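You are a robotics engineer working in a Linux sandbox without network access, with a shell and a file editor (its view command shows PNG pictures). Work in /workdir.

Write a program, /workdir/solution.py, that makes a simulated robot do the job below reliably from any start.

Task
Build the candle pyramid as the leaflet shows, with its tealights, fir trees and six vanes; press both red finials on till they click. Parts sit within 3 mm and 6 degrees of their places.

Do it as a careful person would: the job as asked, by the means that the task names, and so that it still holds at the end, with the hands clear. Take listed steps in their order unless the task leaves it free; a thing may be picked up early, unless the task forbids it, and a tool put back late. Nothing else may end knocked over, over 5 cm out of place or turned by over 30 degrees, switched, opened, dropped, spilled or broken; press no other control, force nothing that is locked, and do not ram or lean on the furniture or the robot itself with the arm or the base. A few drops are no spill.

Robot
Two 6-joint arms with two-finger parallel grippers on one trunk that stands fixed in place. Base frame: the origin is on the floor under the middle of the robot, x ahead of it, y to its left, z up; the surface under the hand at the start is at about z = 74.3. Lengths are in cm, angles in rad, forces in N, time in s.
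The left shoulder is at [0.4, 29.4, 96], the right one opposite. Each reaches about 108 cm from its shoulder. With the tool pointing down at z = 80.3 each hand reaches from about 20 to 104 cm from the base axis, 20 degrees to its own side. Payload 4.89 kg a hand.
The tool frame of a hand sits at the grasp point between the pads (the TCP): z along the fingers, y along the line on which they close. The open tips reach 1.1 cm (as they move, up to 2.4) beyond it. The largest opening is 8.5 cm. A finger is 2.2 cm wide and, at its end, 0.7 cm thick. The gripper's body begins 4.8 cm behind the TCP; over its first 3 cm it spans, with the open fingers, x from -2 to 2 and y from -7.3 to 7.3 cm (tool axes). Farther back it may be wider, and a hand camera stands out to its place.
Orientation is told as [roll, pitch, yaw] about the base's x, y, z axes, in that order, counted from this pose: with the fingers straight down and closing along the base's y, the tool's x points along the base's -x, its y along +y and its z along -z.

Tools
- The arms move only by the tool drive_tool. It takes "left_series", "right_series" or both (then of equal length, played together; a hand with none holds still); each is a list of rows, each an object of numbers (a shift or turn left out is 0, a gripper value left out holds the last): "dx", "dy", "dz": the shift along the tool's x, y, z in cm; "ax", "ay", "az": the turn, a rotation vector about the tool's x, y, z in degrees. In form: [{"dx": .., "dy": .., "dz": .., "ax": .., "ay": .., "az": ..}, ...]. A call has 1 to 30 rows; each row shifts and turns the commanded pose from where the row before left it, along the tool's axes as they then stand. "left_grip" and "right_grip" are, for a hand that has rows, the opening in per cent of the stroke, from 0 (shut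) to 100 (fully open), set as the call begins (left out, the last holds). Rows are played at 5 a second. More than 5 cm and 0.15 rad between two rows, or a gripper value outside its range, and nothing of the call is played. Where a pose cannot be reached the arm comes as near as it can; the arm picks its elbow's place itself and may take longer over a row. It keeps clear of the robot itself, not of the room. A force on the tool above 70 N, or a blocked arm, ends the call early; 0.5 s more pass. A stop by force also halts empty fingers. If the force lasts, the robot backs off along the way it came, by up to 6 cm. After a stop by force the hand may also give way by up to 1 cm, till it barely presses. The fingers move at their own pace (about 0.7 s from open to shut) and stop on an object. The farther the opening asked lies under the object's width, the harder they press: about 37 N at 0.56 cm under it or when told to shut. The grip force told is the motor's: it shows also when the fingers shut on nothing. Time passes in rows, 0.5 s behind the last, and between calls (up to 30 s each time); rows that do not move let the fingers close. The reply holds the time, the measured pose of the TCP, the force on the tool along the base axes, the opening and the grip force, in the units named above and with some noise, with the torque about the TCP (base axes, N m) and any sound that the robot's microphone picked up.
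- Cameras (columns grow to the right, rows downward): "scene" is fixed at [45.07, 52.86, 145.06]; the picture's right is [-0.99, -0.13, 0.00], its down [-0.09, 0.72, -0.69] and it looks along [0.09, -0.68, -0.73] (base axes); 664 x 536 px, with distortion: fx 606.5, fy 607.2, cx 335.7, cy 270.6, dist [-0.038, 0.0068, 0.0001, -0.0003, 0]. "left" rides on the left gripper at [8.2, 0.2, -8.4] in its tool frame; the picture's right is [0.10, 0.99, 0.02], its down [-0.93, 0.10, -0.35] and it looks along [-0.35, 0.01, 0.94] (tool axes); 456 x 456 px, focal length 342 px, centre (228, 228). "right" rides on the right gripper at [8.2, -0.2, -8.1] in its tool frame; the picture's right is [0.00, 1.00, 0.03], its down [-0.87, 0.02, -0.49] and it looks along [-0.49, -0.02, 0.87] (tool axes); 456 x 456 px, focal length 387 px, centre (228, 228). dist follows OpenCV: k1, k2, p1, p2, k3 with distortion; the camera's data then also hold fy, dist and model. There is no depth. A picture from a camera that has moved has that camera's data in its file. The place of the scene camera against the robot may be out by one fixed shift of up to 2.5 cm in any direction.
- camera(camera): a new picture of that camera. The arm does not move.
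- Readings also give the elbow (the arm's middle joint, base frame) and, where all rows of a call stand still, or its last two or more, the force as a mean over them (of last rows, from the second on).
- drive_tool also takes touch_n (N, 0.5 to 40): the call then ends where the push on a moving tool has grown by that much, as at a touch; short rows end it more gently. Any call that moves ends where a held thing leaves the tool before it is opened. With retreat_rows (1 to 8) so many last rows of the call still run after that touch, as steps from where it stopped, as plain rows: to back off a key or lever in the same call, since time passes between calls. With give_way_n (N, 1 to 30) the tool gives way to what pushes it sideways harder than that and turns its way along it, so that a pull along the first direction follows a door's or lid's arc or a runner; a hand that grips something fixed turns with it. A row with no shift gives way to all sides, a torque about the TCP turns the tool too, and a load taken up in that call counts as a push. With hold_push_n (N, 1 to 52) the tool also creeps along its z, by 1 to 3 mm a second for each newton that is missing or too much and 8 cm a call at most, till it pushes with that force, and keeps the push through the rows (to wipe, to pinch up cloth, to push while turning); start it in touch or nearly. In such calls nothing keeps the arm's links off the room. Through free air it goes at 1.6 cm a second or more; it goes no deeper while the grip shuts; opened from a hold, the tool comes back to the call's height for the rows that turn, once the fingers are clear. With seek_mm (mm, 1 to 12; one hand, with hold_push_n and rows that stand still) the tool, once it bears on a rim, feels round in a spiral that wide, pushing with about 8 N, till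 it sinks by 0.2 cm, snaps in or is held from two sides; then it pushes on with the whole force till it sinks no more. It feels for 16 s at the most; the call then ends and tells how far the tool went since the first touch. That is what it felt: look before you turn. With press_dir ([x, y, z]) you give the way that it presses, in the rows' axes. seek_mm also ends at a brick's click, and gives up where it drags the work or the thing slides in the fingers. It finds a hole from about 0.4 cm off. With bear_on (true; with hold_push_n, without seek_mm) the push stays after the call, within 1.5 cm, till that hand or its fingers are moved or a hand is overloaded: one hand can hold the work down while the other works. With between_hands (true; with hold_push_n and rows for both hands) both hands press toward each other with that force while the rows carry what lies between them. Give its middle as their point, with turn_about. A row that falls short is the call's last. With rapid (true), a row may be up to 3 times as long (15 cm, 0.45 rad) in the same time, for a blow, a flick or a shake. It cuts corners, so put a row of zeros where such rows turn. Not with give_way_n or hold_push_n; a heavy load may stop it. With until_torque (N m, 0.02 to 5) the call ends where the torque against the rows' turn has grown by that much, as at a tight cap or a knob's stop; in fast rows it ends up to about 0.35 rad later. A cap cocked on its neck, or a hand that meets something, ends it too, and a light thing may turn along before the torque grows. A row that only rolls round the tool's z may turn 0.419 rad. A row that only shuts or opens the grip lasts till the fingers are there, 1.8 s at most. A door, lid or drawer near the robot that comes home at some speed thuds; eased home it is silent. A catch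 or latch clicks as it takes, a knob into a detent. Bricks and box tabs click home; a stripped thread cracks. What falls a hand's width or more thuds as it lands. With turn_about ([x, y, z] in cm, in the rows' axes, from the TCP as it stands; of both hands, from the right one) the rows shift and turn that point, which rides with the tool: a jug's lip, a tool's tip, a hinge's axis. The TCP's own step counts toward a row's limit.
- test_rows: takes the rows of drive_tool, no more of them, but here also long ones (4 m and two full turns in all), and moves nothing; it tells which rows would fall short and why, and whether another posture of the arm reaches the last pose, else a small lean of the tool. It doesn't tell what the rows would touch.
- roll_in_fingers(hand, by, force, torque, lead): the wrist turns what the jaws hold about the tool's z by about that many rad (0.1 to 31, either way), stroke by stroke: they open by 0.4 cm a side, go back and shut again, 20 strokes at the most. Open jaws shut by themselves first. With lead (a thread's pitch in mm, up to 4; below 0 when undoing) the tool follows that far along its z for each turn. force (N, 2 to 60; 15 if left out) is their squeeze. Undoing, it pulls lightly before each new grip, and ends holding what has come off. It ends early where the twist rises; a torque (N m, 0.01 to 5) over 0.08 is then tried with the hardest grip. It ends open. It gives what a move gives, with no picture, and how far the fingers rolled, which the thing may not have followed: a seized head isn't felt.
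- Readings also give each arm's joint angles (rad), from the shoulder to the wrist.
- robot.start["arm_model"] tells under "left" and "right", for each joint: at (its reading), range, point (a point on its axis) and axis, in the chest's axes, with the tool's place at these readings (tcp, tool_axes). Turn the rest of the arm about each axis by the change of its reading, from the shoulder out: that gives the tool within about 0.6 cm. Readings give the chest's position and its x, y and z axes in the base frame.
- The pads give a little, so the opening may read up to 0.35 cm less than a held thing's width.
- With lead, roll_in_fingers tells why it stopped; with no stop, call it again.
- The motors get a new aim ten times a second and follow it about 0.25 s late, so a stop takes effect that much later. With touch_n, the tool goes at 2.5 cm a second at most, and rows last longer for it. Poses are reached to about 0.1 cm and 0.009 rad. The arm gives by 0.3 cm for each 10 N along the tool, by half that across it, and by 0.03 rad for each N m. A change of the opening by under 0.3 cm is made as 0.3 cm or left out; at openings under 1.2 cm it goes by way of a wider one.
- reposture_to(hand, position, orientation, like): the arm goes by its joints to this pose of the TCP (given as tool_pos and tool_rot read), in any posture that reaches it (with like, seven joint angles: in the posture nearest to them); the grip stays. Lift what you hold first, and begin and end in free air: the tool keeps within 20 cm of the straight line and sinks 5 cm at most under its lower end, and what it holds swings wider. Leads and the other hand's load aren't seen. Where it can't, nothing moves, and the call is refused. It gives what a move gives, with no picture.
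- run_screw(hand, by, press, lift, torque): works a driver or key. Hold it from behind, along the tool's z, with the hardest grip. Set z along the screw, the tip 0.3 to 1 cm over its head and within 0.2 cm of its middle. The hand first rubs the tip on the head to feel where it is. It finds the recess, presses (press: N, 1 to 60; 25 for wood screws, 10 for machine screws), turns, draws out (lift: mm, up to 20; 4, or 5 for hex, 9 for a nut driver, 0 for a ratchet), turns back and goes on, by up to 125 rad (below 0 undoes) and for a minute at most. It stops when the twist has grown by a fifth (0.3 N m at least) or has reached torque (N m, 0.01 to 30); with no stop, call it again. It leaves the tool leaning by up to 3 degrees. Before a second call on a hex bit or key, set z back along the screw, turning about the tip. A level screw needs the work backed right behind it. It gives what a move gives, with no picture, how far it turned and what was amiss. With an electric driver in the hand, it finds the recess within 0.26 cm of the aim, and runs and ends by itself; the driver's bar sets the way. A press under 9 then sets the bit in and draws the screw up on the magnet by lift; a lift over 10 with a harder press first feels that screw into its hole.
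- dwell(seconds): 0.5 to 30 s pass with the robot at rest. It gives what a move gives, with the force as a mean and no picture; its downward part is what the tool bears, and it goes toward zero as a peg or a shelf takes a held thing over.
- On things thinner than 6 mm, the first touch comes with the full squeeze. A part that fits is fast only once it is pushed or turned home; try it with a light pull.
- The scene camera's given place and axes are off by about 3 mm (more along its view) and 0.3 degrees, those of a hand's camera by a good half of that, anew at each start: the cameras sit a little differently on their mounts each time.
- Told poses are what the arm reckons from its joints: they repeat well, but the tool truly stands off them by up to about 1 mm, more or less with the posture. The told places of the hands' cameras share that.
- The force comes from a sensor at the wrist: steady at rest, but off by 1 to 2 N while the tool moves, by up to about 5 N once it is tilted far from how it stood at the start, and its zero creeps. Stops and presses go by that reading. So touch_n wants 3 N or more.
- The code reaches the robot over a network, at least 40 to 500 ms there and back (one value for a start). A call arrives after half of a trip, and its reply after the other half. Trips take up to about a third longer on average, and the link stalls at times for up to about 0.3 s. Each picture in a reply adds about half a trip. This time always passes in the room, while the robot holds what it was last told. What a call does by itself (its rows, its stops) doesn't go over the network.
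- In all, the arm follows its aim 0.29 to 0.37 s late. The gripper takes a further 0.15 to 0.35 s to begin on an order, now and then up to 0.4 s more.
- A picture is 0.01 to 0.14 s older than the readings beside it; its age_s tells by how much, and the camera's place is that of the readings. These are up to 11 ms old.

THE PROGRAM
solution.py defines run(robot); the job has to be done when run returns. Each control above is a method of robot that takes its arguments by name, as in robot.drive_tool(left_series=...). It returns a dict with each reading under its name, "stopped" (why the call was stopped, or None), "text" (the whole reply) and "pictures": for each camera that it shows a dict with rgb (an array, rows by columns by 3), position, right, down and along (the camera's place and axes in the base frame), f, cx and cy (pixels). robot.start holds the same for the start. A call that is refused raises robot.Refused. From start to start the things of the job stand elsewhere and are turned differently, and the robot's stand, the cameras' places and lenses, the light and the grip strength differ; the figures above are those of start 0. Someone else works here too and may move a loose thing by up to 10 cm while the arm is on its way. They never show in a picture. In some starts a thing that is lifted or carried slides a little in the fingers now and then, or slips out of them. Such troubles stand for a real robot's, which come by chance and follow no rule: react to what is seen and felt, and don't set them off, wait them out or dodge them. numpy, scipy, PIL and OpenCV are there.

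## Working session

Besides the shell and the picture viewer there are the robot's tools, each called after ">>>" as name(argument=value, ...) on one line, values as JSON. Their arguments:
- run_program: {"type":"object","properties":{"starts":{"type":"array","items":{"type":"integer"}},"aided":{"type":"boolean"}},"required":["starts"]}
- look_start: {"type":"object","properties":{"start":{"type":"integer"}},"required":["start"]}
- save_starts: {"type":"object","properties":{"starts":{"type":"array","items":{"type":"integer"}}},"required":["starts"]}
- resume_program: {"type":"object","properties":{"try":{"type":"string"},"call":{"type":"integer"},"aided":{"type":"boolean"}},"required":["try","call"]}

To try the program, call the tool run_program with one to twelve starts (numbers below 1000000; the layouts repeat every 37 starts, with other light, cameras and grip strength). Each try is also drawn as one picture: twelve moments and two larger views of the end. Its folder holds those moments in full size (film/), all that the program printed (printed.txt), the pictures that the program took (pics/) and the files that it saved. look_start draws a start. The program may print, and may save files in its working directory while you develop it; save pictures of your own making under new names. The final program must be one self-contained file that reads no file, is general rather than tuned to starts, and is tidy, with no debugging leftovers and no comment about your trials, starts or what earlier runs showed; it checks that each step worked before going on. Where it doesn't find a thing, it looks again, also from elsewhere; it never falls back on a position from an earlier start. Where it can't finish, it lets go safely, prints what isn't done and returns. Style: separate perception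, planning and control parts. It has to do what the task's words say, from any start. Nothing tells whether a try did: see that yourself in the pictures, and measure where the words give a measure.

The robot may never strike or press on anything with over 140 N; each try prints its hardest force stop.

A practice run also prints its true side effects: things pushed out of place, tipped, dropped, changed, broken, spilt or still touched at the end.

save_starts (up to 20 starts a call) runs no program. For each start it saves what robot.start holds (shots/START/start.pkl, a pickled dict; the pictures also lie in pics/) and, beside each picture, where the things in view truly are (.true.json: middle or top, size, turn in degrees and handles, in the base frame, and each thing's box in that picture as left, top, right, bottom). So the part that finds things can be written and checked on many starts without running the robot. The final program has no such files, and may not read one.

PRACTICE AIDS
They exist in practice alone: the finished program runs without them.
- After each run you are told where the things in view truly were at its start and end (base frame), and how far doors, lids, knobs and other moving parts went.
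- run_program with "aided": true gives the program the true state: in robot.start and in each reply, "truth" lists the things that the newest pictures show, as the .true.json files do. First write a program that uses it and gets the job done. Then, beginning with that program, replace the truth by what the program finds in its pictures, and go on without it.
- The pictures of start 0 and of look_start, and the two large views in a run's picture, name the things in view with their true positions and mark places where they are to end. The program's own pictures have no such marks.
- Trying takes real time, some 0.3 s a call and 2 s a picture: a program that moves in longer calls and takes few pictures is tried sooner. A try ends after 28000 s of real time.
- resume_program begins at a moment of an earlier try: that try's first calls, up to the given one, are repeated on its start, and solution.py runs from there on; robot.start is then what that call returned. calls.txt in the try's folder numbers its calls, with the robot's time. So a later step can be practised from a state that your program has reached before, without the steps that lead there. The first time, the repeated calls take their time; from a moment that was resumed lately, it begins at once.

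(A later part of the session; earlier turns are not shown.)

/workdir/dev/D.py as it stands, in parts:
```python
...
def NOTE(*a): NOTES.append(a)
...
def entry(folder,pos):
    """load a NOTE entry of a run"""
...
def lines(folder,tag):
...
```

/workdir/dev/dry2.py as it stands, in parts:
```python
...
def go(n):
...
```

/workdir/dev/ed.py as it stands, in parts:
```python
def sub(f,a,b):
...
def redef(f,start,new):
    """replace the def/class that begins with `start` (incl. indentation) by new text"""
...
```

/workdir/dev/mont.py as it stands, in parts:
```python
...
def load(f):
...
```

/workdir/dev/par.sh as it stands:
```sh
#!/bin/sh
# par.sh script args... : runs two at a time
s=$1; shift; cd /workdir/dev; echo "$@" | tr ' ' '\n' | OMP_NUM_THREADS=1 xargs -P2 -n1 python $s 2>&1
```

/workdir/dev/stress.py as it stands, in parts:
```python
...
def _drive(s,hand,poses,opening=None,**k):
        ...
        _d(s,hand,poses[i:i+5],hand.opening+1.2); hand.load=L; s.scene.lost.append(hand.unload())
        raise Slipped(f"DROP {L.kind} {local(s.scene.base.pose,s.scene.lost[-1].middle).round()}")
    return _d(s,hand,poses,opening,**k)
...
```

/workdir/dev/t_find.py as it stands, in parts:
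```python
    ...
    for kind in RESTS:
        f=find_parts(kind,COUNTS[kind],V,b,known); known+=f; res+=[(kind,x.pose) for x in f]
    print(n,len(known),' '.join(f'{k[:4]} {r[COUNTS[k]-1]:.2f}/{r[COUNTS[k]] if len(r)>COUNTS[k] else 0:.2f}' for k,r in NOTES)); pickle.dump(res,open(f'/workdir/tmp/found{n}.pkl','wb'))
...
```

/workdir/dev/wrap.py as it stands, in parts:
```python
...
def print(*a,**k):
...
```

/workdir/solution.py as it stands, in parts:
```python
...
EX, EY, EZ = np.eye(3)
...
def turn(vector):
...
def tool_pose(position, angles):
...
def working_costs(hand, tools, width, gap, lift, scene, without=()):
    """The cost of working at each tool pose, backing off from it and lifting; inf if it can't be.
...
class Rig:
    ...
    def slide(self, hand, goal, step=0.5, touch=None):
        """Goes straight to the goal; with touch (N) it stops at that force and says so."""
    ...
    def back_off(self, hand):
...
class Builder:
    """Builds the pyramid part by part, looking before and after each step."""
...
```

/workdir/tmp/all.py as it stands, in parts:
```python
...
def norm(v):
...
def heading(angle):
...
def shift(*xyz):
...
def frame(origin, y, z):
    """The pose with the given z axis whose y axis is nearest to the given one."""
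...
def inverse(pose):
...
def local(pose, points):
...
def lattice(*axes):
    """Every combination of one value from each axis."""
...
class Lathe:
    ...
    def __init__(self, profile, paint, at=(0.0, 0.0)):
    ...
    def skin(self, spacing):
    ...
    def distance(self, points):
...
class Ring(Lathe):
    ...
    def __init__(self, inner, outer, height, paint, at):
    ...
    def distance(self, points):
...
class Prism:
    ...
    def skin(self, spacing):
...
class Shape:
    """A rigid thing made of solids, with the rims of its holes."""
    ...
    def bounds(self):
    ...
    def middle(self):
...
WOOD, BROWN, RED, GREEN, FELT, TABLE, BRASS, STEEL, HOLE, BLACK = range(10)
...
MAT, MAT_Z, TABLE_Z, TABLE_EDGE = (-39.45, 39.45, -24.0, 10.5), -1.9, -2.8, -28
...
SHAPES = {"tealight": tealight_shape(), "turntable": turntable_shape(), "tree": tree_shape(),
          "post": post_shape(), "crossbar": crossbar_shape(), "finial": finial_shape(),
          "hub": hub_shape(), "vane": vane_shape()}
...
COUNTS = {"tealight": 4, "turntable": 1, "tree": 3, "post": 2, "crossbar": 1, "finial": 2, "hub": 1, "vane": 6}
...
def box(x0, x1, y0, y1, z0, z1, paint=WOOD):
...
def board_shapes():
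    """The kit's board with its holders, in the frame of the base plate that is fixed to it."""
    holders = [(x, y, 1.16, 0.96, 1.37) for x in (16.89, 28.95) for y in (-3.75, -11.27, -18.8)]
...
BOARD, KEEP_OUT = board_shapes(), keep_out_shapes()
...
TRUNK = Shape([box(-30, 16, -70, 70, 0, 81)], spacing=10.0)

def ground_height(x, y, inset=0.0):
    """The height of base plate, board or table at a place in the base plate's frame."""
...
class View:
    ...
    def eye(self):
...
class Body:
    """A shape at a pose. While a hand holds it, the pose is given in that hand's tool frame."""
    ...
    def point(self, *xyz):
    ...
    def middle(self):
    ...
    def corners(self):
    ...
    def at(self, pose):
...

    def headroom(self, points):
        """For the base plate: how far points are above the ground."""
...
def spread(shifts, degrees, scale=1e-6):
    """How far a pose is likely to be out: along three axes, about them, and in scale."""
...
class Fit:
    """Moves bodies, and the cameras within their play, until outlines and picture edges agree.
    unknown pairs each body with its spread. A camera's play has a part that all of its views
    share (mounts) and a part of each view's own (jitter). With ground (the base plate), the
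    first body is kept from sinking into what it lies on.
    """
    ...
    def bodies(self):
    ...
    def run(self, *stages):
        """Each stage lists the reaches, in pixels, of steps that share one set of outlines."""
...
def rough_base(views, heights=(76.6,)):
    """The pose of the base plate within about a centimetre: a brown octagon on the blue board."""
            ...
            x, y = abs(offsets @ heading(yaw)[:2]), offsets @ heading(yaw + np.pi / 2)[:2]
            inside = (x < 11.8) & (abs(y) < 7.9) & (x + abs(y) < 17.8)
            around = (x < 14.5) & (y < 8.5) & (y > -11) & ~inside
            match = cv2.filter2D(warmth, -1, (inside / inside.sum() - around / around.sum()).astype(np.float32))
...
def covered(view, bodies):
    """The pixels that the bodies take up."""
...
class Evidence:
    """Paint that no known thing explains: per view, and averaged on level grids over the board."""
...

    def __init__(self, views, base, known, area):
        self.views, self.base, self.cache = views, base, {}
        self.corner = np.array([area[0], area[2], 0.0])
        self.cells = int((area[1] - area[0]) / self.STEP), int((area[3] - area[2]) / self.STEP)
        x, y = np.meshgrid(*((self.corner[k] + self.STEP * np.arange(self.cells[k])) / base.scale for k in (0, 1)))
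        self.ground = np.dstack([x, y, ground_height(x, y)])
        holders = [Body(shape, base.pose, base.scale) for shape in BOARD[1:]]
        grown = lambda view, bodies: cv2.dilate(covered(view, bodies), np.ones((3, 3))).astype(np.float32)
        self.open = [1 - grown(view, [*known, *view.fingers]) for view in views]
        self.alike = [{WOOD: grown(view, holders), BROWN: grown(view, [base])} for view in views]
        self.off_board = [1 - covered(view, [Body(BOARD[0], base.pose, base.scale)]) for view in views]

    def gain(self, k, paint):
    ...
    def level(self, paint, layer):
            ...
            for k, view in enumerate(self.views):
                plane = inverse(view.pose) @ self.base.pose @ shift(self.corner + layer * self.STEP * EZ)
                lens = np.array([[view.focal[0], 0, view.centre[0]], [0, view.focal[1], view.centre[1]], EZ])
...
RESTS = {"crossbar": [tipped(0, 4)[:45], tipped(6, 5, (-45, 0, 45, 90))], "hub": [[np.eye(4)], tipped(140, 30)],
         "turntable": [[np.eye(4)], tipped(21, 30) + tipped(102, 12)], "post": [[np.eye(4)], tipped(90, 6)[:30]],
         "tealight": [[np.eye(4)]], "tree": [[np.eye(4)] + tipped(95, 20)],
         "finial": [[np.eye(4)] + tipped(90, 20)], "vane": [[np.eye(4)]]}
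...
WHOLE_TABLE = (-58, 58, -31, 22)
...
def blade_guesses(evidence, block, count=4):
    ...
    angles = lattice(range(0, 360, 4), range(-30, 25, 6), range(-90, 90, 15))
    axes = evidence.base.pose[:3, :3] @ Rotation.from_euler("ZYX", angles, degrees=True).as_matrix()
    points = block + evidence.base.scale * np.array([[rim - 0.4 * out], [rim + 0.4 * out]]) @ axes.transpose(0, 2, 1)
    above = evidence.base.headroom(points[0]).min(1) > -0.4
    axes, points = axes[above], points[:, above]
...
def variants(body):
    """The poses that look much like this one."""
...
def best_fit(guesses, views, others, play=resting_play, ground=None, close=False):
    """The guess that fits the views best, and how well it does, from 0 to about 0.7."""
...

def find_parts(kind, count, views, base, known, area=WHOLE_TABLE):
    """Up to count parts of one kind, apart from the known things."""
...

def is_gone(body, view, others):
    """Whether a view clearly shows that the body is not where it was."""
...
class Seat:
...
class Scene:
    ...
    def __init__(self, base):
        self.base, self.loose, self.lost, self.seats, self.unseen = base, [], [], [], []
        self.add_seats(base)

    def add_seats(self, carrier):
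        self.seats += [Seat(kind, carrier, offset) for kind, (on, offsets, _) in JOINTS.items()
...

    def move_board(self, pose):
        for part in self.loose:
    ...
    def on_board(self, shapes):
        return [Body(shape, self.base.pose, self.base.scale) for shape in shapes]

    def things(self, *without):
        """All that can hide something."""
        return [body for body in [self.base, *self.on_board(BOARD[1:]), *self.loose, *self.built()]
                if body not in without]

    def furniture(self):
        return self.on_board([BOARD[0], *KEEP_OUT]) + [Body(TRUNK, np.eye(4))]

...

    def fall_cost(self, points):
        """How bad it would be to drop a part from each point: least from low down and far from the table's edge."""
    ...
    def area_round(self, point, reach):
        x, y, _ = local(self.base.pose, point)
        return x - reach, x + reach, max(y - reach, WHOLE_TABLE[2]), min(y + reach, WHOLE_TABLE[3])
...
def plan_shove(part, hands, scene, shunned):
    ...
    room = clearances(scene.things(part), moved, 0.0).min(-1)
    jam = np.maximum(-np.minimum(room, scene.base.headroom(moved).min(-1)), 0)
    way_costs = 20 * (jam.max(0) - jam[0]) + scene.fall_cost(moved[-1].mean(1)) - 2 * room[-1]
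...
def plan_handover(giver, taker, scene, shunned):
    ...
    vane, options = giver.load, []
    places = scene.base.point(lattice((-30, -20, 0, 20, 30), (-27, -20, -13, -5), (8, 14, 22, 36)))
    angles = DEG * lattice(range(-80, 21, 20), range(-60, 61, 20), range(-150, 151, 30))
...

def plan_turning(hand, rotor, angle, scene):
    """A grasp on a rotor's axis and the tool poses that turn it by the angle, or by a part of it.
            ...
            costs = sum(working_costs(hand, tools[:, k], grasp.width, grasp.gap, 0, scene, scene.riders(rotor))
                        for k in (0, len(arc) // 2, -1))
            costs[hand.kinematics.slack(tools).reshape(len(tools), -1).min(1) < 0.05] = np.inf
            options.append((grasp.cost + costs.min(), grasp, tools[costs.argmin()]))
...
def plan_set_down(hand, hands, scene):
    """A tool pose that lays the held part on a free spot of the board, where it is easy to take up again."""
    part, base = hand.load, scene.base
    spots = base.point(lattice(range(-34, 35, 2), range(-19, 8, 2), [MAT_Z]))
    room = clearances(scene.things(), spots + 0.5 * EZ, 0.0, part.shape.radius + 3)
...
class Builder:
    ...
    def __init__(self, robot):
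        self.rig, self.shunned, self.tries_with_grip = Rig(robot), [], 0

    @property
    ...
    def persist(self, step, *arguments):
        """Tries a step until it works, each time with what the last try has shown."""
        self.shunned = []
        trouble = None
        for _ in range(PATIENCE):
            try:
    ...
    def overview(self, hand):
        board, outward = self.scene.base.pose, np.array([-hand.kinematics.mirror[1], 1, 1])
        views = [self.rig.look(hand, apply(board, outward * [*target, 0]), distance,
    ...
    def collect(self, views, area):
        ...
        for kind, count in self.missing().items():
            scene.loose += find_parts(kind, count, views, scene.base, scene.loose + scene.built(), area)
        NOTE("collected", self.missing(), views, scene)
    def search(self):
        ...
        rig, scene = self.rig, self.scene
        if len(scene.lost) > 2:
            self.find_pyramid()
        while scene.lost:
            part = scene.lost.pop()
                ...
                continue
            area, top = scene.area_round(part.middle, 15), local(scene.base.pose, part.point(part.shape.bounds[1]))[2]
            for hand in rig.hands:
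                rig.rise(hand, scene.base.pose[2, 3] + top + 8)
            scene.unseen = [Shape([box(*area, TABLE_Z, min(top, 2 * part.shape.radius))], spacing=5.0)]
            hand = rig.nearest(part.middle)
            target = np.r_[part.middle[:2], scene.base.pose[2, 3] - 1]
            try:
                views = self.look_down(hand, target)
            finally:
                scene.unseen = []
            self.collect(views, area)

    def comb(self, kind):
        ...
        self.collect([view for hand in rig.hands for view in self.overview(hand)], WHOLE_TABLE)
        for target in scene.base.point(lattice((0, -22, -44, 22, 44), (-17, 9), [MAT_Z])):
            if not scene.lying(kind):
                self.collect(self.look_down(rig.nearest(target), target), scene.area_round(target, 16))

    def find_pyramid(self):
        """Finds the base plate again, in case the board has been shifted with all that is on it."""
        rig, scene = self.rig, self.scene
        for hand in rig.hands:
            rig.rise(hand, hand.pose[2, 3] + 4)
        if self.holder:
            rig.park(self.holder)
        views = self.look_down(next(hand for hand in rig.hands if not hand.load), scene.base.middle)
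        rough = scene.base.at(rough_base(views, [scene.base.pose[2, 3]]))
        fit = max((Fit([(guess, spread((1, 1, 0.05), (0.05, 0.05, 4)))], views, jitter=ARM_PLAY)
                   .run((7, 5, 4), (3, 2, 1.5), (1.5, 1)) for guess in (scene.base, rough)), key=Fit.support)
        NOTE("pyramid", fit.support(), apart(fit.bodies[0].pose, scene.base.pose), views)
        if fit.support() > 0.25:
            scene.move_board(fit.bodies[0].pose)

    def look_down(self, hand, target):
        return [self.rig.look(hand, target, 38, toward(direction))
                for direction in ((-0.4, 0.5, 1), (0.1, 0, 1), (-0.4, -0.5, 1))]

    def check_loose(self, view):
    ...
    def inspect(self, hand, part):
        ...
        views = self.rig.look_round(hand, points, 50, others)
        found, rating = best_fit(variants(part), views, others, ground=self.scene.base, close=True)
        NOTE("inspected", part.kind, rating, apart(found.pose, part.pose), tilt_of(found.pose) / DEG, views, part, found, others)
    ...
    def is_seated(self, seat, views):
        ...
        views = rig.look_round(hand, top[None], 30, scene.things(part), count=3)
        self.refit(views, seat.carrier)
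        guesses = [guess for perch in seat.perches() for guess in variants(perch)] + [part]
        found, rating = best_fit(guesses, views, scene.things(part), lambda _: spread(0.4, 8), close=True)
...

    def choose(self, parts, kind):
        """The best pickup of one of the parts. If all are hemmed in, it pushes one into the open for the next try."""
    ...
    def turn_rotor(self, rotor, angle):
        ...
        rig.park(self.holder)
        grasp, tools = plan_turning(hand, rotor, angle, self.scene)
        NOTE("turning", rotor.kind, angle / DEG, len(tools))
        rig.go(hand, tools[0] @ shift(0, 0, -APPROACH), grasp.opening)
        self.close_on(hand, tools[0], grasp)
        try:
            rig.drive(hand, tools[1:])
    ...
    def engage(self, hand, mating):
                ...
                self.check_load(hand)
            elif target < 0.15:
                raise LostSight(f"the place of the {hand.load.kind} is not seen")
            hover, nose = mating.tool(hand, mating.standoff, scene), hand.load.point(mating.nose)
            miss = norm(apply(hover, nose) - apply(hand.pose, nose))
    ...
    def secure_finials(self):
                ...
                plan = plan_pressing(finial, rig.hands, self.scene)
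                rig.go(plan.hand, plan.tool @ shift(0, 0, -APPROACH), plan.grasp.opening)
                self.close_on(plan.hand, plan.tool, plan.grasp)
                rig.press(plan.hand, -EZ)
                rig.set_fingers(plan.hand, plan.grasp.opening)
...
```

```bash
cd /workdir/dev && cp -r ../src ../tmp/src_032 && cat > e.py <<'E'
from ed import *
# models
sub('20','''    """The kit's board with its holders, in the frame of the base plate that is fixed to it."""''',
'''    """The kit's board with its holders. Its frame is that of the base plate as it comes in the kit."""''')
redef('20','def ground_height','''
def within_plate(x, y, inset=0.0):
    return np.max([abs(x) - 11.8, abs(y) - 7.9, 0.7 * (abs(x) + abs(y) - 17.8)], 0) < -inset


def within_board(x, y, inset=0.0):
    return np.max([abs(x) - MAT[1], MAT[2] - y, y - MAT[3]], 0) < -inset
''')
sub('35','''            inside = (x < 11.8) & (abs(y) < 7.9) & (x + abs(y) < 17.8)
''','''            inside = within_plate(x, y)
''')
# fit
redef('30','    def headroom','''
    def footing(self, points):
        """The x and the y of points in the shape's own frame."""
        return np.moveaxis(local(self.pose, points) / self.scale, -1, 0)[:2]
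''')
sub('30','''With ground (the base plate), the
    first body''','''With ground (the scene), the
    first body''')
# find
sub('40','''    def __init__(self, views, base, known, area):
        self.views, self.base, self.cache = views, base, {}
''','''    def __init__(self, views, scene, area):
        self.views, self.scene, self.board, self.cache = views, scene, scene.board, {}
''')
sub('40','''        x, y = np.meshgrid(*((self.corner[k] + self.STEP * np.arange(self.cells[k])) / base.scale for k in (0, 1)))
        self.ground = np.dstack([x, y, ground_height(x, y)])
        holders = [Body(shape, base.pose, base.scale) for shape in BOARD[1:]]
''','''        x, y = np.meshgrid(*(self.corner[k] + self.STEP * np.arange(self.cells[k]) for k in (0, 1)))
        self.ground = np.dstack([x, y, 0 * x]) / scene.board.scale
        self.ground[..., 2] = scene.ground_level(scene.board.point(self.ground))
''')
sub('40','''        self.open = [1 - grown(view, [*known, *view.fingers]) for view in views]
        self.alike = [{WOOD: grown(view, holders), BROWN: grown(view, [base])} for view in views]
        self.off_board = [1 - covered(view, [Body(BOARD[0], base.pose, base.scale)]) for view in views]
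''','''        self.open = [1 - grown(view, [*scene.loose, *scene.built(), *view.fingers]) for view in views]
        self.alike = [{WOOD: grown(view, scene.holders), BROWN: grown(view, [scene.base])} for view in views]
        self.off_board = [1 - covered(view, [scene.board]) for view in views]
''')
import glob
f=glob.glob('/workdir/src/40*')[0]; s=open(f).read()
s=s.replace('evidence.base.headroom','evidence.scene.headroom').replace('self.base.','self.board.').replace('evidence.base.','evidence.board.'); open(f,'w').write(s)
redef('40','def find_parts','''
def find_parts(kind, count, views, scene, area):
    """Up to count parts of one kind, apart from those that the scene knows and from the tray."""
    shape, evidence, found = SHAPES[kind], Evidence(views, scene, area), []
    known = scene.loose + scene.built() + scene.on_board(KEEP_OUT[-1:])
    for rotations in RESTS[kind]:
        rated = [best_fit([each for pose in poses for each in variants(Body(shape, pose, scene.base.scale))],
                          views, scene.things(), ground=scene) for poses in seeds(kind, evidence, rotations, count + 3)]
        NOTE(kind, np.sort([r for _, r in rated])[::-1].round(2))
        for body, rating in sorted(rated, key=lambda pair: -pair[1]):
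            points = body.point(shape.skin[:, :3])
            if (rating > 0.2 and len(found) < count
                    and all((other.distance(points) < 0.1).mean() < 0.15 for other in known + found)):
                found.append(body)
        if len(found) == count:
            break
    return found
''')
# scene
sub('45','''        self.add_seats(base)

''','''        self.board = Body(BOARD[0], base.pose, base.scale)
        self.holders = self.on_board(BOARD[1:])
        self.add_seats(base)

''')
redef('45','    def move_board','''
    def move_pyramid(self, pose):
        """Moves the base plate, with each built part squarely in its seat."""
        self.move(self.base, pose)
        for seat in self.seats:
            if seat.part:
                self.move(seat.part, aligned(seat.kind, seat.part.pose, seat.pose))
''')
sub('45','[Body(shape, self.base.pose, self.base.scale) for shape in shapes]','[Body(shape, self.board.pose, self.board.scale) for shape in shapes]')
sub('45','''        return [body for body in [self.base, *self.on_board(BOARD[1:]), *self.loose, *self.built()]
                if body not in without]''','''        return [body for body in [self.base, *self.holders, *self.loose, *self.built()] if body not in without]''')
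sub('45','''        return self.on_board([BOARD[0], *KEEP_OUT]) + [Body(TRUNK, np.eye(4))]''','''        return [self.board, *self.on_board(KEEP_OUT), Body(TRUNK, np.eye(4))]''')
redef('45','    def fall_cost','''
    def ground_level(self, points, inset=0.0):
        """The level of base plate, board or table under each point, in the board's own frame."""
        over = [within_plate(*self.base.footing(points), inset), within_board(*self.board.footing(points), inset)]
        return np.select(over, [0, MAT_Z], TABLE_Z)

    def headroom(self, points):
        return local(self.board.pose, points)[..., 2] - self.board.scale * self.ground_level(points, 0.3)

    def fall_cost(self, points):
        """How bad it would be to drop a part from each point: least from low down and far from the table's edge."""
        _, y, z = np.moveaxis(local(self.board.pose, points), -1, 0)
        scatter, over_pyramid = 3 + 0.25 * np.maximum(z, 0), np.hypot(*self.base.footing(points)) < 12
        return 0.08 * z + 16 * np.exp(-np.maximum(y - TABLE_EDGE, 0) / scatter) + over_pyramid
''')
sub('45','x, y, _ = local(self.base.pose, point)','x, y, _ = local(self.board.pose, point)')
for n in ('55','70'):
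    f=glob.glob(f'/workdir/src/{n}*')[0]; s=open(f).read(); open(f,'w').write(s.replace('scene.base.','scene.board.'))
sub('60','scene.base.headroom','scene.headroom'); sub('60','places = scene.base.point(','places = scene.board.point(')
sub('65','''    part, base = hand.load, scene.base
    spots = base.point(''','''    part = hand.load
    spots = scene.board.point(''')
sub('60','def plan_turning(hand, rotor, angle, scene):','def plan_turning(hand, rotor, angle, scene, shunned):')
sub('60','''                        for k in (0, len(arc) // 2, -1))
''','''                        for k in (0, len(arc) // 2, -1)) + shunning(tools[:, 0], shunned)
''')
# job
sub('80','board, outward = self.scene.base.pose,','board, outward = self.scene.board.pose,')
sub('80','find_parts(kind, count, views, scene.base, scene.loose + scene.built(), area)','find_parts(kind, count, views, scene, area)')
sub('80','''            area, top = scene.area_round(part.middle, 15), local(scene.base.pose, part.point(part.shape.bounds[1]))[2]
            for hand in rig.hands:
                rig.rise(hand, scene.base.pose[2, 3] + top + 8)''','''            area, top = scene.area_round(part.middle, 15), local(scene.board.pose, part.point(part.shape.bounds[1]))[2]
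            for hand in rig.hands:
                rig.rise(hand, scene.board.pose[2, 3] + top + 8)''')
sub('80','scene.base.pose[2, 3] - 1]','scene.board.pose[2, 3] - 1]')
sub('80','for target in scene.base.point(lattice','for target in scene.board.point(lattice')
redef('80','    def find_pyramid','''
    def find_pyramid(self):
        """Finds the base plate again, in case someone has moved it with all that is built on it."""
        rig, scene = self.rig, self.scene
        top = max(part.corners[:, 2].max() for part in scene.riders(scene.base))
        for hand in rig.hands:
            rig.rise(hand, hand.pose[2, 3] + 4)
        scene.unseen = [Shape([box(*scene.area_round(scene.base.middle, 16), 0, top - scene.board.pose[2, 3])], spacing=5.0)]
        try:
            if self.holder:
                rig.park(self.holder)
            views = self.look_down(next(hand for hand in rig.hands if not hand.load), scene.base.middle)
        finally:
            scene.unseen = []
        base, support = refound_base(scene, views)
        NOTE("pyramid", support, apart(base.pose, scene.base.pose), views, scene)
        if support > 0.3:
            scene.move_pyramid(base.pose)
''')
E
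python e.py; grep -n -B1 -A3 "^class Setback\|^class LostSight\|^class NoWay\|^class Slipped\|^class Hemmed" ../src/*.py | cut -d- -f3- | head -40; grep -n -A16 "^def clearances" ../src/*.py | cut -d- -f3-; cat stress.py; sed -n 1,80p dry2.py
```

```text
../src/50_kinematics.py:8:class Setback(Exception):
    """A step did not work out; the job looks again and tries anew."""


../src/50_kinematics.py:12:class NoWay(Setback):
    """An arm can't get to where it is needed."""


../src/50_kinematics.py:16:class Hemmed(Setback):
    """There is no room for the fingers round a part."""


../src/50_kinematics.py:20:class LostSight(Setback):
    """The pyramid is not seen where it was."""


../src/50_kinematics.py:24:class Slipped(Setback):
    """A part has left the fingers before they were opened."""


../src/50_kinematics.py:128:def clearances(bodies, centres, radii, beyond=3.0):
    """For each sphere its distance from the nearest body, capped at beyond."""
    points = centres.reshape(-1, 3)
    radii = np.broadcast_to(radii, centres.shape[:-1]).ravel()
    gaps = np.full(len(points), beyond)
    for body in bodies:
        low, high = body.shape.bounds
        inside = local(body.pose, points) / body.scale
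        near = body.scale * np.maximum(low - inside, inside - high).max(1) - radii < gaps
        if near.any():
            gaps[near] = np.minimum(gaps[near], body.scale * body.shape.distance(inside[near]) - radii[near])
    return gaps.reshape(centres.shape[:-1])


def sphere_gaps(centres, radii, others, other_radii):
    """For each sphere its distance from the nearest of some other spheres."""
    others = others.reshape(-1, len(other_radii), 3)
_d=Rig.drive; _R={}
def _drive(s,hand,poses,opening=None,**k):
    r=_R.setdefault('r',np.random.default_rng(int(abs(s.robot.start['left_tool_pos'][0])*1000)+_SEED))
    if hand.load and len(poses)>14 and not k and r.random()<{'tealight':.25,'vane':.13,'finial':.4}.get(hand.load.kind,.3):
        i=int(r.uniform(.3,1)*(len(poses)-5)); _d(s,hand,poses[:i]); L=hand.load; hand.load=None
        _d(s,hand,poses[i:i+5],hand.opening+1.2); hand.load=L; s.scene.lost.append(hand.unload())
        raise Slipped(f"DROP {L.kind} {local(s.scene.base.pose,s.scene.lost[-1].middle).round()}")
    return _d(s,hand,poses,opening,**k)
Rig.drive=_drive
"""dry run of the job with perception stubbed: dry2.py starts..."""
import D,sys,time,pickle,traceback
from D import *
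from fake import Fake
class F(Fake):
    def drive_tool(s,**k):
        r=Fake.drive_tool(s,**k)
        for d in SIDES:
            if d+'_grip' in k and s.width is not None and s.w[d]<s.width: s.w[d]=r[d+'_gripper_width']=s.width
            r[d+'_grip_force']=20
        return r
D.time=type("T",(),{"sleep":staticmethod(lambda s:None)})
D.is_gone=lambda *a:False
D.best_fit=lambda g,*a,**k:(g[0],.5)
D.fit_together=lambda b,*a:[(x,.5) for x in b]
D.spin_of=lambda *a:0.
_c=Builder.close_on
def co(s,hand,tool,grasp,**a):
    s.rig.robot.width=grasp.width
    try: _c(s,hand,tool,grasp,**a)
    finally: s.rig.robot.width=None
Builder.close_on=co
_p=Rig.press
def pr(s,*a,**k): s.snaps+=1
Rig.press=pr
EXP=[]
_d=Rig.drive
def dr(s,hand,poses,*a,**k):
    if hand.load and len(poses)>3 and 'touch_n' not in k:
        p=local(s.scene.base.pose,carried(np.array(poses),hand.load.middle[None])[:,0]); EXP.append((hand.load.kind,np.minimum(np.exp(-(p[:,1]+28)/(3+.25*np.maximum(p[:,2],0))),1),p[:,2]))
    return _d(s,hand,poses,*a,**k)
Rig.drive=dr
def go(n):
    EXP.clear()
    r=F(D,pickle.load(open(f'/workdir/shots/{n%37}/start.pkl','rb'))); r.width=None; B=Builder(r); P,s=pickle.load(open(f'/workdir/tmp/cal{n}.pkl','rb'))[:2]
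    def survey():
        B.rig.scene=Scene(Body(BASE,P,s)); B.scene.loose=[Body(SHAPES[k],p,s) for k,p in pickle.load(open(f'/workdir/tmp/found{n}.pkl','rb'))]
        for h in B.rig.hands: h.pose=h.aim=r.P[h.side]=h.rest
    def collect(views,area): B.scene.loose+=B._lost; B._lost=[]
    _s=B.search
    def search(): B._lost=[p.at(shift(0,0,.5)@p.pose) for p in B.scene.lost]; _s()
    B.survey=survey; B.collect=collect; B.search=search; t=time.time(); NOTES.clear(); msgs=[]; D.print=lambda m:msgs.append(f'[{len(B.scene.built())}]'+m[9:])
    try: B.build()
    except Setback as e: msgs.append('STOP '+str(e))
    print(n,'built',len(B.scene.built()),'sim',round(r.t),'cpu',round(time.time()-t),'turns',sum(a[0]=='turning' for a in NOTES),{m:msgs.count(m) for m in msgs},flush=True)
    print('   tiers',[sum(a[0]=='route' and a[2]==m for a in NOTES) for m in (1.8,1.2,.6)],'rows',sum(len(e[1]) for e in EXP))
    return B
if __name__=='__main__':
    for n in map(int,sys.argv[1:]): go(n)
```

```bash
cd /workdir/dev && cat > e.py <<'E'
from ed import *
redef('80','    def find_pyramid','''
    def find_pyramid(self):
        """Finds the base plate again, in case someone has moved it with all that is built on it."""
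        rig, scene, base = self.rig, self.scene, self.scene.base
        top = max(part.corners[:, 2].max() for part in scene.riders(base))
        for hand in rig.hands:
            rig.rise(hand, top + 8)
        views = self.look_down(base.middle, box(*scene.area_round(base.middle, 20), TABLE_Z, top - base.pose[2, 3]))
        fit = refound_base(base, scene.built(), views)
        NOTE("pyramid", fit.support(), local(base.pose, fit.bodies[0].pose[:3, 3]), views, scene)
        if fit.support() > 0.3:
            scene.move_pyramid(fit.bodies[0].pose)
''')
redef('80','    def look_down','''
    def look_down(self, target, *unknown):
        """Three views from above by a free hand. The arms keep out of the unknown boxes."""
        rig, holder = self.rig, self.holder
        self.scene.unseen = [Shape([each], spacing=5.0) for each in unknown]
        try:
            if holder:
                rig.park(holder)
            return [rig.look(rig.partner(holder) if holder else rig.nearest(target), target, 38, toward(direction))
                    for direction in ((-0.4, 0.5, 1), (0.1, 0, 1), (-0.4, -0.5, 1))]
        finally:
            self.scene.unseen = []
''')
sub('80','''            scene.unseen = [Shape([box(*area, TABLE_Z, min(top, 2 * part.shape.radius))], spacing=5.0)]
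            hand = rig.nearest(part.middle)
            target = np.r_[part.middle[:2], scene.board.pose[2, 3] - 1]
            try:
                views = self.look_down(hand, target)
            finally:
                scene.unseen = []
            self.collect(views, area)
''','''            target = np.r_[part.middle[:2], scene.board.pose[2, 3] - 1]
            self.collect(self.look_down(target, box(*area, TABLE_Z, min(top, 2 * part.shape.radius))), area)
''')
sub('80','self.look_down(rig.nearest(target), target)','self.look_down(target)')
sub('80','ground=self.scene.base, close=True','ground=self.scene, close=True')
sub('42','''def is_gone(''','''def refound_base(base, built, views):
    """The best fit of the base plate: where it was, or round about where a rough search has it now."""
    rough = rough_base(views, [base.pose[2, 3]])
    poses = [base.pose] + [shift(step) @ rough for step in lattice((-1.2, 0, 1.2), (-1.2, 0, 1.2), [0])]
    fits = [Fit([(base.at(pose), spread((1, 1, 0.05), (0.05, 0.05, 4)))], views,
                [part.at(pose @ inverse(base.pose) @ part.pose) for part in built], jitter=ARM_PLAY) for pose in poses]
    return max((fit.run((7, 5, 4), (3, 2, 1.5), (1.5, 1)) for fit in fits), key=Fit.support)


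def is_gone(''')
E
python e.py; cat > t.py <<'E'
from D import *
rng=np.random.default_rng(0); out={}
for F in sys.argv[1:]:
    for pos,l in lines(F,'refit'):
        e=entry(F,pos); V,B,O=e[2],e[3],e[5]
        if len(B)!=1 or B[0].holder: continue
        t=e[4][0][0]; r=[e[4][0][1]]
        for d in (1,2.4,6):
            S=shift(d*heading(rng.uniform(0,7)))
            O2=[o.at(S@o.pose) if not o.holder and norm((o.middle-t.middle)[:2])<11 else o for o in O]
            f,x=fit_together([t.at(S@t.pose)],V,O2)[0]; r.append(x if norm(f.middle-t.middle)>.3 else -1)
        out.setdefault((t.kind,len(V)),[]).append(r)
for k,v in out.items():
    v=np.array(v); print(k,len(v),'true min',np.sort(v[:,0])[:4].round(2),'shifted max',[np.sort(v[:,j])[-2:].round(2) for j in (1,2,3)])
E
OMP_NUM_THREADS=1 python t.py $(ls ../runs | grep "^02[789]\|^030")
```

```text
('hub', 1) 42 true min [0.36 0.38 0.39 0.39] shifted max [array([0.15, 0.16]), array([0.11, 0.12]), array([0.1, 0.1])]
('turntable', 3) 6 true min [0.44 0.52 0.58 0.59] shifted max [array([0.26, 0.3 ]), array([0.06, 0.08]), array([0.07, 0.1 ])]
('hub', 3) 1 true min [0.55] shifted max [array([0.16]), array([0.09]), array([0.08])]
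```

```bash
cd /workdir/dev && cat > e.py <<'E'
from ed import *
sub('80','''        self.rig, self.shunned, self.tries_with_grip = Rig(robot), [], 0
''','''        self.rig, self.shunned, self.tries_with_grip, self.found_anew = Rig(robot), [], 0, False
''')
sub('80','''        self.shunned = []
        trouble = None
''','''        self.shunned, self.found_anew = [], False
        trouble = None
''')
sub('80','''        if len(scene.lost) > 2:
            self.find_pyramid()
''','')
sub('80','''            scene.move_pyramid(fit.bodies[0].pose)
''','''            scene.move_pyramid(fit.bodies[0].pose)
            self.found_anew = True

    def expect(self, part, rating):
        """Doubts the pyramid's place if a part of it is rated poorly; less readily once it has been found anew."""
        if rating < (0.15 if self.found_anew else 0.32):
            raise LostSight(f"the {part.kind} is not clearly seen in its place")
''')
sub('80','''            elif target < 0.15:
                raise LostSight(f"the place of the {hand.load.kind} is not seen")
''','''            else:
                self.expect(mating.target, target)
''')
sub('80','''        self.refit(views, seat.carrier)
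''','''        if self.refit(views, seat.carrier)[0] < 0.3:
            self.find_pyramid()
            self.refit(views, seat.carrier)
''')
sub('80','''    def choose(self, parts, kind):''','''    def grip_built(self, hand, part, tool, grasp):
        """Grips a part of the pyramid, after making sure that it is still there."""
        self.shunned.append(tool)
        self.rig.go(hand, tool @ shift(0, 0, -APPROACH), grasp.opening)
        self.expect(part, *self.refit([self.rig.view(hand)], part))
        self.close_on(hand, tool, grasp)

    def choose(self, parts, kind):''')
sub('80','plan_turning(hand, rotor, angle, self.scene)','plan_turning(hand, rotor, angle, self.scene, self.shunned)')
sub('80','''        rig.go(hand, tools[0] @ shift(0, 0, -APPROACH), grasp.opening)
        self.close_on(hand, tools[0], grasp)
''','''        self.grip_built(hand, rotor, tools[0], grasp)
''')
sub('80','''                rig.go(plan.hand, plan.tool @ shift(0, 0, -APPROACH), plan.grasp.opening)
                self.close_on(plan.hand, plan.tool, plan.grasp)
''','''                self.grip_built(plan.hand, finial, plan.tool, plan.grasp)
''')
sub('/workdir/dev/t_find.py','f=find_parts(kind,COUNTS[kind],V,b,known); known+=f','sc=Scene(b); sc.loose=known; f=find_parts(kind,COUNTS[kind],V,sc,WHOLE_TABLE); known+=f')
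E
python e.py; ./par.sh t_find.py 0 1 4 12 17 30; ./par.sh dry2.py 4 12; cat wrap.py; cat build.py
```

```text
1 20 cros 0.70/0.24 hub 0.70/0.15 turn 0.68/0.12 post 0.44/0.12 teal 0.42/0.10 tree 0.43/0.03 fini 0.56/0.29 vane 0.46/0.05
0 20 cros 0.57/0.10 hub 0.59/0.07 turn 0.53/0.06 post 0.26/0.09 teal 0.33/0.13 tree 0.32/0.03 fini 0.54/0.19 vane 0.32/0.04
      vane [0.11 0.09 0.06] 8 101
4 20 cros 0.59/0.24 hub 0.61/0.16 turn 0.69/0.10 post 0.47/0.13 teal 0.42/0.14 tree 0.45/0.05 fini 0.61/0.23 vane 0.47/0.05
      tealight [0.03 0.07 0.31] 13 0
12 20 cros 0.75/0.23 hub 0.69/0.15 turn 0.70/0.05 post 0.35/0.07 teal 0.48/0.12 tree 0.41/0.03 fini 0.24/0.21 vane 0.31/0.11
30 20 cros 0.70/0.45 hub 0.63/0.15 turn 0.65/0.08 post 0.52/0.09 teal 0.51/0.14 tree 0.45/0.04 fini 0.66/0.25 vane 0.46/0.19
17 20 cros 0.66/0.36 hub 0.64/0.14 turn 0.61/0.08 post 0.35/0.11 teal 0.49/0.05 tree 0.38/0.03 fini 0.35/0.18 vane 0.24/0.06
      vane [ 0.01  0.3  -0.26] -22 72
4 built 20 sim 1291 cpu 127 turns 4 {}
   tiers [184, 0, 0] rows 1061
12 built 20 sim 1251 cpu 165 turns 1 {}
   tiers [178, 1, 0] rows 953


# ---- dev wrapper
import pickle,io,base64,time,traceback,builtins
np.set_printoptions(suppress=True,precision=2,linewidth=200)
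_REG={'base':BASE,'trunk':TRUNK,**SHAPES,**{f'b{i}':s for i,s in enumerate(BOARD)},**{f'k{i}':s for i,s in enumerate(KEEP_OUT)},**{f'u{i}':s for i,s in enumerate(UNSURVEYED)}}
_INV={id(s):k for k,s in _REG.items()}
class _Robot:
    def __init__(s,r): s.r=r; s.start=r.start; s.Refused=r.Refused; s.n=0; s.t=0; s.ids={}; s.keep=[]
    def __getattr__(s,name):
        def f(**k):
            s.n+=1; rep=getattr(s.r,name)(**k); s.t=rep.get('time_s',s.t)
            for c,p in rep.get('pictures',{}).items(): s.ids[id(p['rgb'])]=f'{s.n+1:03d}_{c}'
            extra=[l for l in rep['text'].split('\n') if l and not l.startswith(('left_','right_','chest','time_s','left joints','right joints'))]
            if name=='drive_tool' or 'fall short' in rep['text']: print(s.n,s.t,{a:(len(b) if 'series' in a else b) for a,b in k.items()},extra,{a:b for a,b in rep.items() if a not in s.start and 'allow' not in a and 'mean' not in a},file=_F['raw'],flush=True)
            return rep
        return f
class _P(pickle.Pickler):
    def persistent_id(s,o):
        if isinstance(o,_Robot): return ('robot',)
        if isinstance(o,type) and globals().get(o.__name__) is o and o is not Rotation: return ('cls',o.__name__)
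        if isinstance(o,Shape):
            if id(o) in _INV: return ('shape',_INV[id(o)])
            if o.solids[0].paint==BLACK: return ('finger',round(2*float(o.solids[0].top[:,1].min()),1))
        if isinstance(o,View): return ('view',_F['robot'].ids.get(id(o.rgb)),{k:v for k,v in vars(o).items() if k not in('rgb','paints','channels','chroma')})
class _U(pickle.Unpickler):
    folder=None
    def persistent_load(s,p):
        if p[0]=='robot': return _F.get('robot')
        if p[0]=='cls': return globals()[p[1]]
        if p[0]=='shape': return _REG[p[1]]
        if p[0]=='finger': return finger_shape(p[1])
        v=View.__new__(View); v.__dict__.update(p[2]); v.paints={}; v.name=p[1]
        if s.folder: v.rgb=cv2.imread(_picfile(s.folder,p[1]))[...,::-1].copy()
        return v
_F={}
def _txt(a):
    if isinstance(a,(bool,np.bool_,str,int,dict)) or a is None: return str(a)
    if isinstance(a,(float,np.floating)): return f'{a:.2f}'
    if isinstance(a,np.ndarray): return '['+' '.join(f'{x:.2f}' for x in a.ravel())+']' if a.size<10 else ''
    if isinstance(a,(list,tuple)) and not any(isinstance(x,(View,Body)) or isinstance(x,tuple) and isinstance(x[0],Body) for x in a): return ' '.join(map(_txt,a))
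    return ''
def NOTE(*a):
    if 'log' not in _F: return
    r=_F['robot']; pos=_F['pkl'].tell(); _P(_F['pkl']).dump(a); _F['pkl'].flush()
    builtins.print(pos,r.n,round(r.t),' '.join(filter(None,map(_txt,a))),file=_F['log'],flush=True)
    if a[0]=='state' and _STOP and len(a[1].scene.built())>=_STOP: raise KeyboardInterrupt
def print(*a,**k):
    if 'file' not in k: NOTE('PRINT',*a)
    if 'file' in k or not str(a[0]).startswith('Setback'): builtins.print(*a,**k)
_run=run
def run(robot):
    _F.update(robot=_Robot(robot),log=open('log.txt','w'),pkl=open('log.pkl','wb'),raw=open('raw.txt','w'))
    if _STATE:
        b=_U(io.BytesIO(base64.b64decode(_STATE))).load()[1]
        Builder.__init__=lambda s,r: s.__dict__.update(b.__dict__); Builder.survey=lambda s:None; b.rig.__dict__.setdefault("snaps",0)
    try: _run(_F['robot'])
    except KeyboardInterrupt: pass
    except Exception: print(traceback.format_exc()[-900:])
    NOTE('end',time.process_time())
"""build.py [final] [stop=N] [resume=runfolder:k]  (k = index of 'state' line)"""
import glob,sys,base64,re
src=''.join(open(f).read() for f in sorted(glob.glob('/workdir/src/*.py'))); A=dict((a.split('=')+[1])[:2] for a in sys.argv[1:])
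src=re.sub(r'\n{4,}','\n\n\n',src)
if 'final' in A: src=''.join(l for l in src.splitlines(True) if not l.lstrip().startswith('NOTE('))
else:
    state=''
    if 'resume' in A:
        d,k=A['resume'].split(':'); L=[l.split() for l in open(f'/workdir/runs/{d}/log.txt') if re.match(r'\d+ \d+ \d+ ',l)]; i=[j for j,l in enumerate(L) if l[3]=='state'][int(k)]
        state=base64.b64encode(open(f'/workdir/runs/{d}/log.pkl','rb').read()[int(L[i][0]):int(L[i+1][0])]).decode(); print('resume at call',int(L[i][1])+len(open(f'/workdir/runs/{d}/calls.txt').readlines())-int(L[-1][1]))
    src+=open('/workdir/dev/wrap.py').read()+f'_STOP={A.get("stop",0)}\n_STATE="{state}"\n'
open('/workdir/solution.py','w').write(src)
```

```bash
cd /workdir && cat > dev/stress2.py <<'E'
_R={}
def _rng(s): return _R.setdefault('r',np.random.default_rng(int(abs(s.rig.robot.start['left_tool_pos'][0])*1000)+_SEED))
_i=Builder.install
def _install(s,kind):
    r=_rng(s); sc=s.scene; rig=s.rig
    if len(sc.built())==_R.setdefault('at',r.choice([1,3,4,6,8,9,10,11,13])) and not s.holder and 'pushed' not in _R:
        _R['pushed']=1; best=None
        for h in rig.hands:
            for p,w in (((0,9.6),(0,-1)),((4,9.6),(0,-1)),((13.5,3.5),(-1,0)),((-13.5,-3.5),(1,0))):
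                T=np.array([tool_pose(sc.base.point(*p,1.2),(0,0,y)) for y in np.arange(-3,3,.5)]); c=working_costs(h,T,0,0,0,sc)+3*r.random()
                if best is None or c.min()<best[0]: best=c.min(),h,T[c.argmin()],sc.base.pose[:3,:2]@w
        _,h,T,w=best; rig.go(h,T@shift(0,0,-APPROACH),0); rig.slide(h,T,.5); rig.slide(h,shift(r.uniform(2.5,4)*w)@T,.3,25); rig.slide(h,shift(-w)@h.aim); rig.back_off(h); rig.park(h); builtins.print('PUSHED',len(sc.built()))
    return _i(s,kind)
Builder.install=_install
_rf=Builder.refit
def _refit(s,views,*b):
    if len(b)==1 and b[0].kind=='hub' and not b[0].holder and 'hub' not in _R:
        r=_rng(s); _R['hub']=1; d=r.uniform(2,10); s.scene.move(s.scene.base,shift(d*heading(r.uniform(0,7)))@s.scene.base.pose@turn(EZ*r.uniform(-.15,.15))); builtins.print('BELIEF',round(d,1))
    return _rf(s,views,*b)
Builder.refit=_refit
_pr=Rig.press
def _press(s,*a,**k):
    if 'skip' not in _R: _R['skip']=1; return builtins.print('SKIPPED press')
    _pr(s,*a,**k)
Rig.press=_press
E
python dev/build.py && (echo "_SEED=2"; cat dev/stress2.py) >> solution.py && python -c "import ast;ast.parse(open('solution.py').read())"
```

```text
(no output)
```

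>>> run_program(starts=[452,4,12,26])

```text
start 452: the program ran to its end; ended at 2177 s after 1188 calls; force stops 0; side effects: none; picture: runs/035_start452/film.png
truly, at the start (base frame, cm): red tealight middle [42.2, 9.8, 75.2], turned 92.0 degrees; red tealight middle [43.1, -0.1, 75.2], turned -145.0 degrees; red tealight middle [33.8, -4.0, 75.0], turned -165.0 degrees; red tealight middle [34.8, -10.3, 75.0], turned -154.0 degrees; turntable with spindle middle [57.8, 21.9, 84.7], turned -78.0 degrees; turned post middle [56.0, 30.5, 82.4], turned -78.0 degrees; turned post middle [56.0, 34.0, 82.3], turned -154.0 degrees; brown crossbar middle [39.5, -3.5, 75.8], turned 117.0 degrees; slotted vane hub middle [69.5, -23.3, 76.4], turned -151.0 degrees; wooden vane middle [44.0, -23.5, 76.1], turned -78.0 degrees; wooden vane middle [38.4, -32.3, 75.0], turned 77.0 degrees; wooden vane middle [51.4, -21.9, 76.1], turned -78.0 degrees; wooden vane middle [54.6, -35.3, 75.7], turned -29.0 degrees; wooden vane middle [58.8, -20.3, 76.1], turned -78.0 degrees; wooden vane middle [61.4, -32.2, 76.1], turned -78.0 degrees; red finial middle [30.5, 22.0, 75.3], turned -15.0 degrees
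truly, at the end (base frame, cm): red tealight middle [62.3, -4.7, 77.2], turned 81.0 degrees; red tealight middle [59.9, 7.0, 77.2], turned -134.0 degrees; red tealight middle [50.2, 5.1, 77.2], turned -147.0 degrees; red tealight middle [52.5, -6.7, 77.2], turned 147.0 degrees; turntable with spindle middle [56.2, 0.1, 85.6], turned 55.0 degrees; green fir tree middle [56.5, 2.9, 80.3], turned -168.0 degrees; green fir tree middle [58.5, -1.4, 80.3], turned 152.0 degrees; green fir tree middle [53.8, -1.0, 80.3], turned -157.0 degrees; turned post middle [54.2, 9.7, 82.8], turned -119.0 degrees; turned post middle [58.1, -9.4, 82.8], turned 118.0 degrees; brown crossbar middle [56.2, 0.2, 89.0], turned 102.0 degrees; slotted vane hub middle [56.2, 0.1, 95.4], turned -74.0 degrees; wooden vane middle [52.0, -4.2, 95.0], turned -134.0 degrees; wooden vane middle [62.1, -1.4, 95.1], turned -14.0 degrees; wooden vane middle [57.8, -5.7, 95.1], turned -74.0 degrees; wooden vane middle [50.4, 1.7, 95.0], turned 166.0 degrees
PUSHED 6
SKIPPED press
BELIEF 7.3
The pyramid is built.

start 4: the program ran to its end; ended at 2128 s after 1097 calls; force stops 0; side effects: none; picture: runs/035_start4/film.png
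truly, at the start (base frame, cm): red tealight middle [55.5, 15.4, 76.2], turned 157.0 degrees; red tealight middle [58.0, 0.6, 76.2], turned 108.0 degrees; red tealight middle [48.9, 12.2, 76.2], turned 14.0 degrees; red tealight middle [60.6, -15.1, 76.2], turned 55.0 degrees; turntable with spindle middle [72.3, 20.8, 85.4], turned -79.0 degrees; green fir tree middle [65.4, 16.7, 78.5], turned 178.0 degrees; green fir tree middle [55.3, 21.6, 78.5], turned 167.0 degrees; green fir tree middle [52.4, 35.1, 78.5], turned 19.0 degrees; turned post middle [69.6, 26.5, 83.0], turned -39.0 degrees; turned post middle [68.5, 36.9, 83.0], turned -24.0 degrees; brown crossbar middle [54.1, -1.8, 76.8], turned 97.0 degrees; slotted vane hub middle [82.8, -24.4, 77.4], turned -121.0 degrees; wooden vane middle [55.1, -25.9, 75.7], turned -167.0 degrees; wooden vane middle [60.4, -34.2, 77.1], turned -79.0 degrees; wooden vane middle [65.4, -21.3, 77.1], turned -79.0 degrees; wooden vane middle [66.8, -32.8, 76.1], turned -59.0 degrees
truly, at the end (base frame, cm): red tealight middle [74.8, -5.2, 78.1], turned 162.0 degrees; red tealight middle [63.5, 4.8, 78.1], turned 57.0 degrees; red tealight middle [65.3, -6.7, 78.1], turned -3.0 degrees; red tealight middle [73.0, 6.2, 78.1], turned 60.0 degrees; turntable with spindle middle [69.0, -0.3, 86.2], turned -147.0 degrees; green fir tree middle [67.8, -2.6, 81.1], turned -173.0 degrees; green fir tree middle [71.7, -0.1, 81.1], turned 6.0 degrees; green fir tree middle [67.6, 1.9, 81.1], turned -82.0 degrees; turned post middle [67.6, 9.1, 83.6], turned -70.0 degrees; turned post middle [70.5, -9.5, 83.6], turned -66.0 degrees; brown crossbar middle [69.0, -0.2, 89.6], turned -81.0 degrees; slotted vane hub middle [69.0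, -0.3, 95.7], turned 97.0 degrees; wooden vane middle [69.7, -6.1, 95.4], turned -83.0 degrees; wooden vane middle [74.4, -2.6, 95.4], turned -23.0 degrees; wooden vane middle [64.3, -3.7, 95.4], turned -144.0 degrees; wooden vane middle [63.7, 2.0, 95.4], turned 157.0 degrees
PUSHED 10
SKIPPED press
BELIEF 9.0
The pyramid is built.

start 12: the program ran to its end; ended at 1995 s after 927 calls; force stops 0; side effects: none; picture: runs/035_start12/film.png
truly, at the start (base frame, cm): red tealight middle [37.0, 11.5, 75.4], turned 134.0 degrees; red tealight middle [37.1, 4.8, 75.4], turned 7.0 degrees; red tealight middle [35.1, -5.7, 75.4], turned 87.0 degrees; red tealight middle [38.7, -11.7, 75.4], turned -147.0 degrees; turntable with spindle middle [35.1, 31.2, 84.6], turned 52.0 degrees; green fir tree middle [41.9, 14.2, 77.7], turned -74.0 degrees; green fir tree middle [45.9, 22.8, 77.7], turned 50.0 degrees; green fir tree middle [46.4, 35.7, 77.7], turned -51.0 degrees; turned post middle [54.0, 27.7, 82.4], turned -90.0 degrees; turned post middle [54.0, 33.4, 82.4], turned -90.0 degrees; brown crossbar middle [30.7, -1.5, 75.9], turned 90.0 degrees; slotted vane hub middle [60.5, -28.9, 76.6], turned 81.0 degrees; wooden vane middle [31.6, -22.6, 75.7], turned 92.0 degrees; wooden vane middle [25.7, -37.6, 74.6], turned -92.0 degrees; wooden vane middle [39.5, -21.4, 76.3], turned -90.0 degrees; wooden vane middle [37.4, -33.6, 75.7], turned 157.0 degrees
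truly, at the end (base frame, cm): red tealight middle [52.5, -7.2, 77.3], turned 109.0 degrees; red tealight middle [42.8, -7.4, 77.3], turned -42.0 degrees; red tealight middle [52.4, 4.5, 77.3], turned 114.0 degrees; red tealight middle [42.7, 4.5, 77.3], turned -42.0 degrees; turntable with spindle middle [47.6, -1.4, 85.5], turned -58.0 degrees; green fir tree middle [49.9, -2.6, 80.3], turned 31.0 degrees; green fir tree middle [45.3, -2.8, 80.3], turned 34.0 degrees; turned post middle [47.6, 8.1, 82.8], turned -128.0 degrees; turned post middle [47.7, -10.9, 82.8], turned -148.0 degrees; brown crossbar middle [47.6, -1.4, 88.9], turned 90.0 degrees; slotted vane hub middle [47.6, -1.3, 95.1], turned 102.0 degrees; wooden vane middle [52.0, 2.6, 94.6], turned 42.0 degrees; wooden vane middle [58.3, -30.7, 75.9], turned -152.0 degrees; wooden vane middle [46.4, 4.4, 94.5], turned 102.0 degrees; wooden vane middle [53.2, -3.2, 94.9], turned -18.0 degrees; wooden vane middle [42.0, 0.5, 94.6], turned 162.0 degrees
PUSHED 1
SKIPPED press
Stopped: no free way for the left arm. Not done: 1 x vane.

start 26: the program ran to its end; ended at 2326 s after 1002 calls; force stops 0; side effects: none; picture: runs/035_start26/film.png
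truly, at the start (base frame, cm): red tealight middle [50.6, 6.1, 75.1], turned 88.0 degrees; red tealight middle [52.4, -1.6, 75.1], turned -25.0 degrees; red tealight middle [50.8, -7.4, 75.1], turned -98.0 degrees; red tealight middle [50.8, -14.6, 75.1], turned -9.0 degrees; turntable with spindle middle [70.1, 13.2, 84.4], turned -97.0 degrees; green fir tree middle [56.8, 10.2, 77.4], turned 170.0 degrees; green fir tree middle [59.2, 13.7, 77.4], turned -166.0 degrees; green fir tree middle [65.8, 28.4, 77.4], turned -112.0 degrees; turned post middle [68.6, 22.6, 82.0], turned -30.0 degrees; turned post middle [70.5, 29.9, 82.0], turned 50.0 degrees; brown crossbar middle [44.1, -7.3, 75.7], turned -92.0 degrees; slotted vane hub middle [68.4, -36.9, 76.3], turned -64.0 degrees; wooden vane middle [39.6, -23.1, 74.9], turned -13.0 degrees; wooden vane middle [44.2, -46.7, 74.3], turned -43.0 degrees; wooden vane middle [53.1, -26.3, 75.6], turned -112.0 degrees; wooden vane middle [47.0, -35.6, 75.2], turned -41.0 degrees
truly, at the end (base frame, cm): red tealight middle [55.8, -11.5, 77.0], turned 52.0 degrees; red tealight middle [57.5, 0.1, 77.0], turned 33.0 degrees; red tealight middle [65.5, -12.8, 77.0], turned -143.0 degrees; red tealight middle [67.1, -1.2, 77.0], turned -2.0 degrees; turntable with spindle middle [61.4, -6.4, 85.2], turned -112.0 degrees; green fir tree middle [63.5, -4.7, 80.0], turned 24.0 degrees; green fir tree middle [61.8, -9.0, 80.0], turned -165.0 degrees; green fir tree middle [58.9, -5.4, 80.0], turned -147.0 degrees; turned post middle [60.1, -15.8, 82.6], turned -61.0 degrees; turned post middle [62.7, 3.1, 82.6], turned 32.0 degrees; brown crossbar middle [61.4, -6.4, 88.6], turned -98.0 degrees; slotted vane hub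 middle [61.4, -6.3, 94.9], turned -143.0 degrees; wooden vane middle [66.9, -8.7, 94.5], turned -23.0 degrees; wooden vane middle [56.0, -4.0, 94.6], turned 157.0 degrees; wooden vane middle [56.7, -9.9, 94.6], turned -143.0 degrees; wooden vane middle [66.2, -2.8, 94.5], turned 37.0 degrees
PUSHED 8
SKIPPED press
BELIEF 8.7
The pyramid is built.
```

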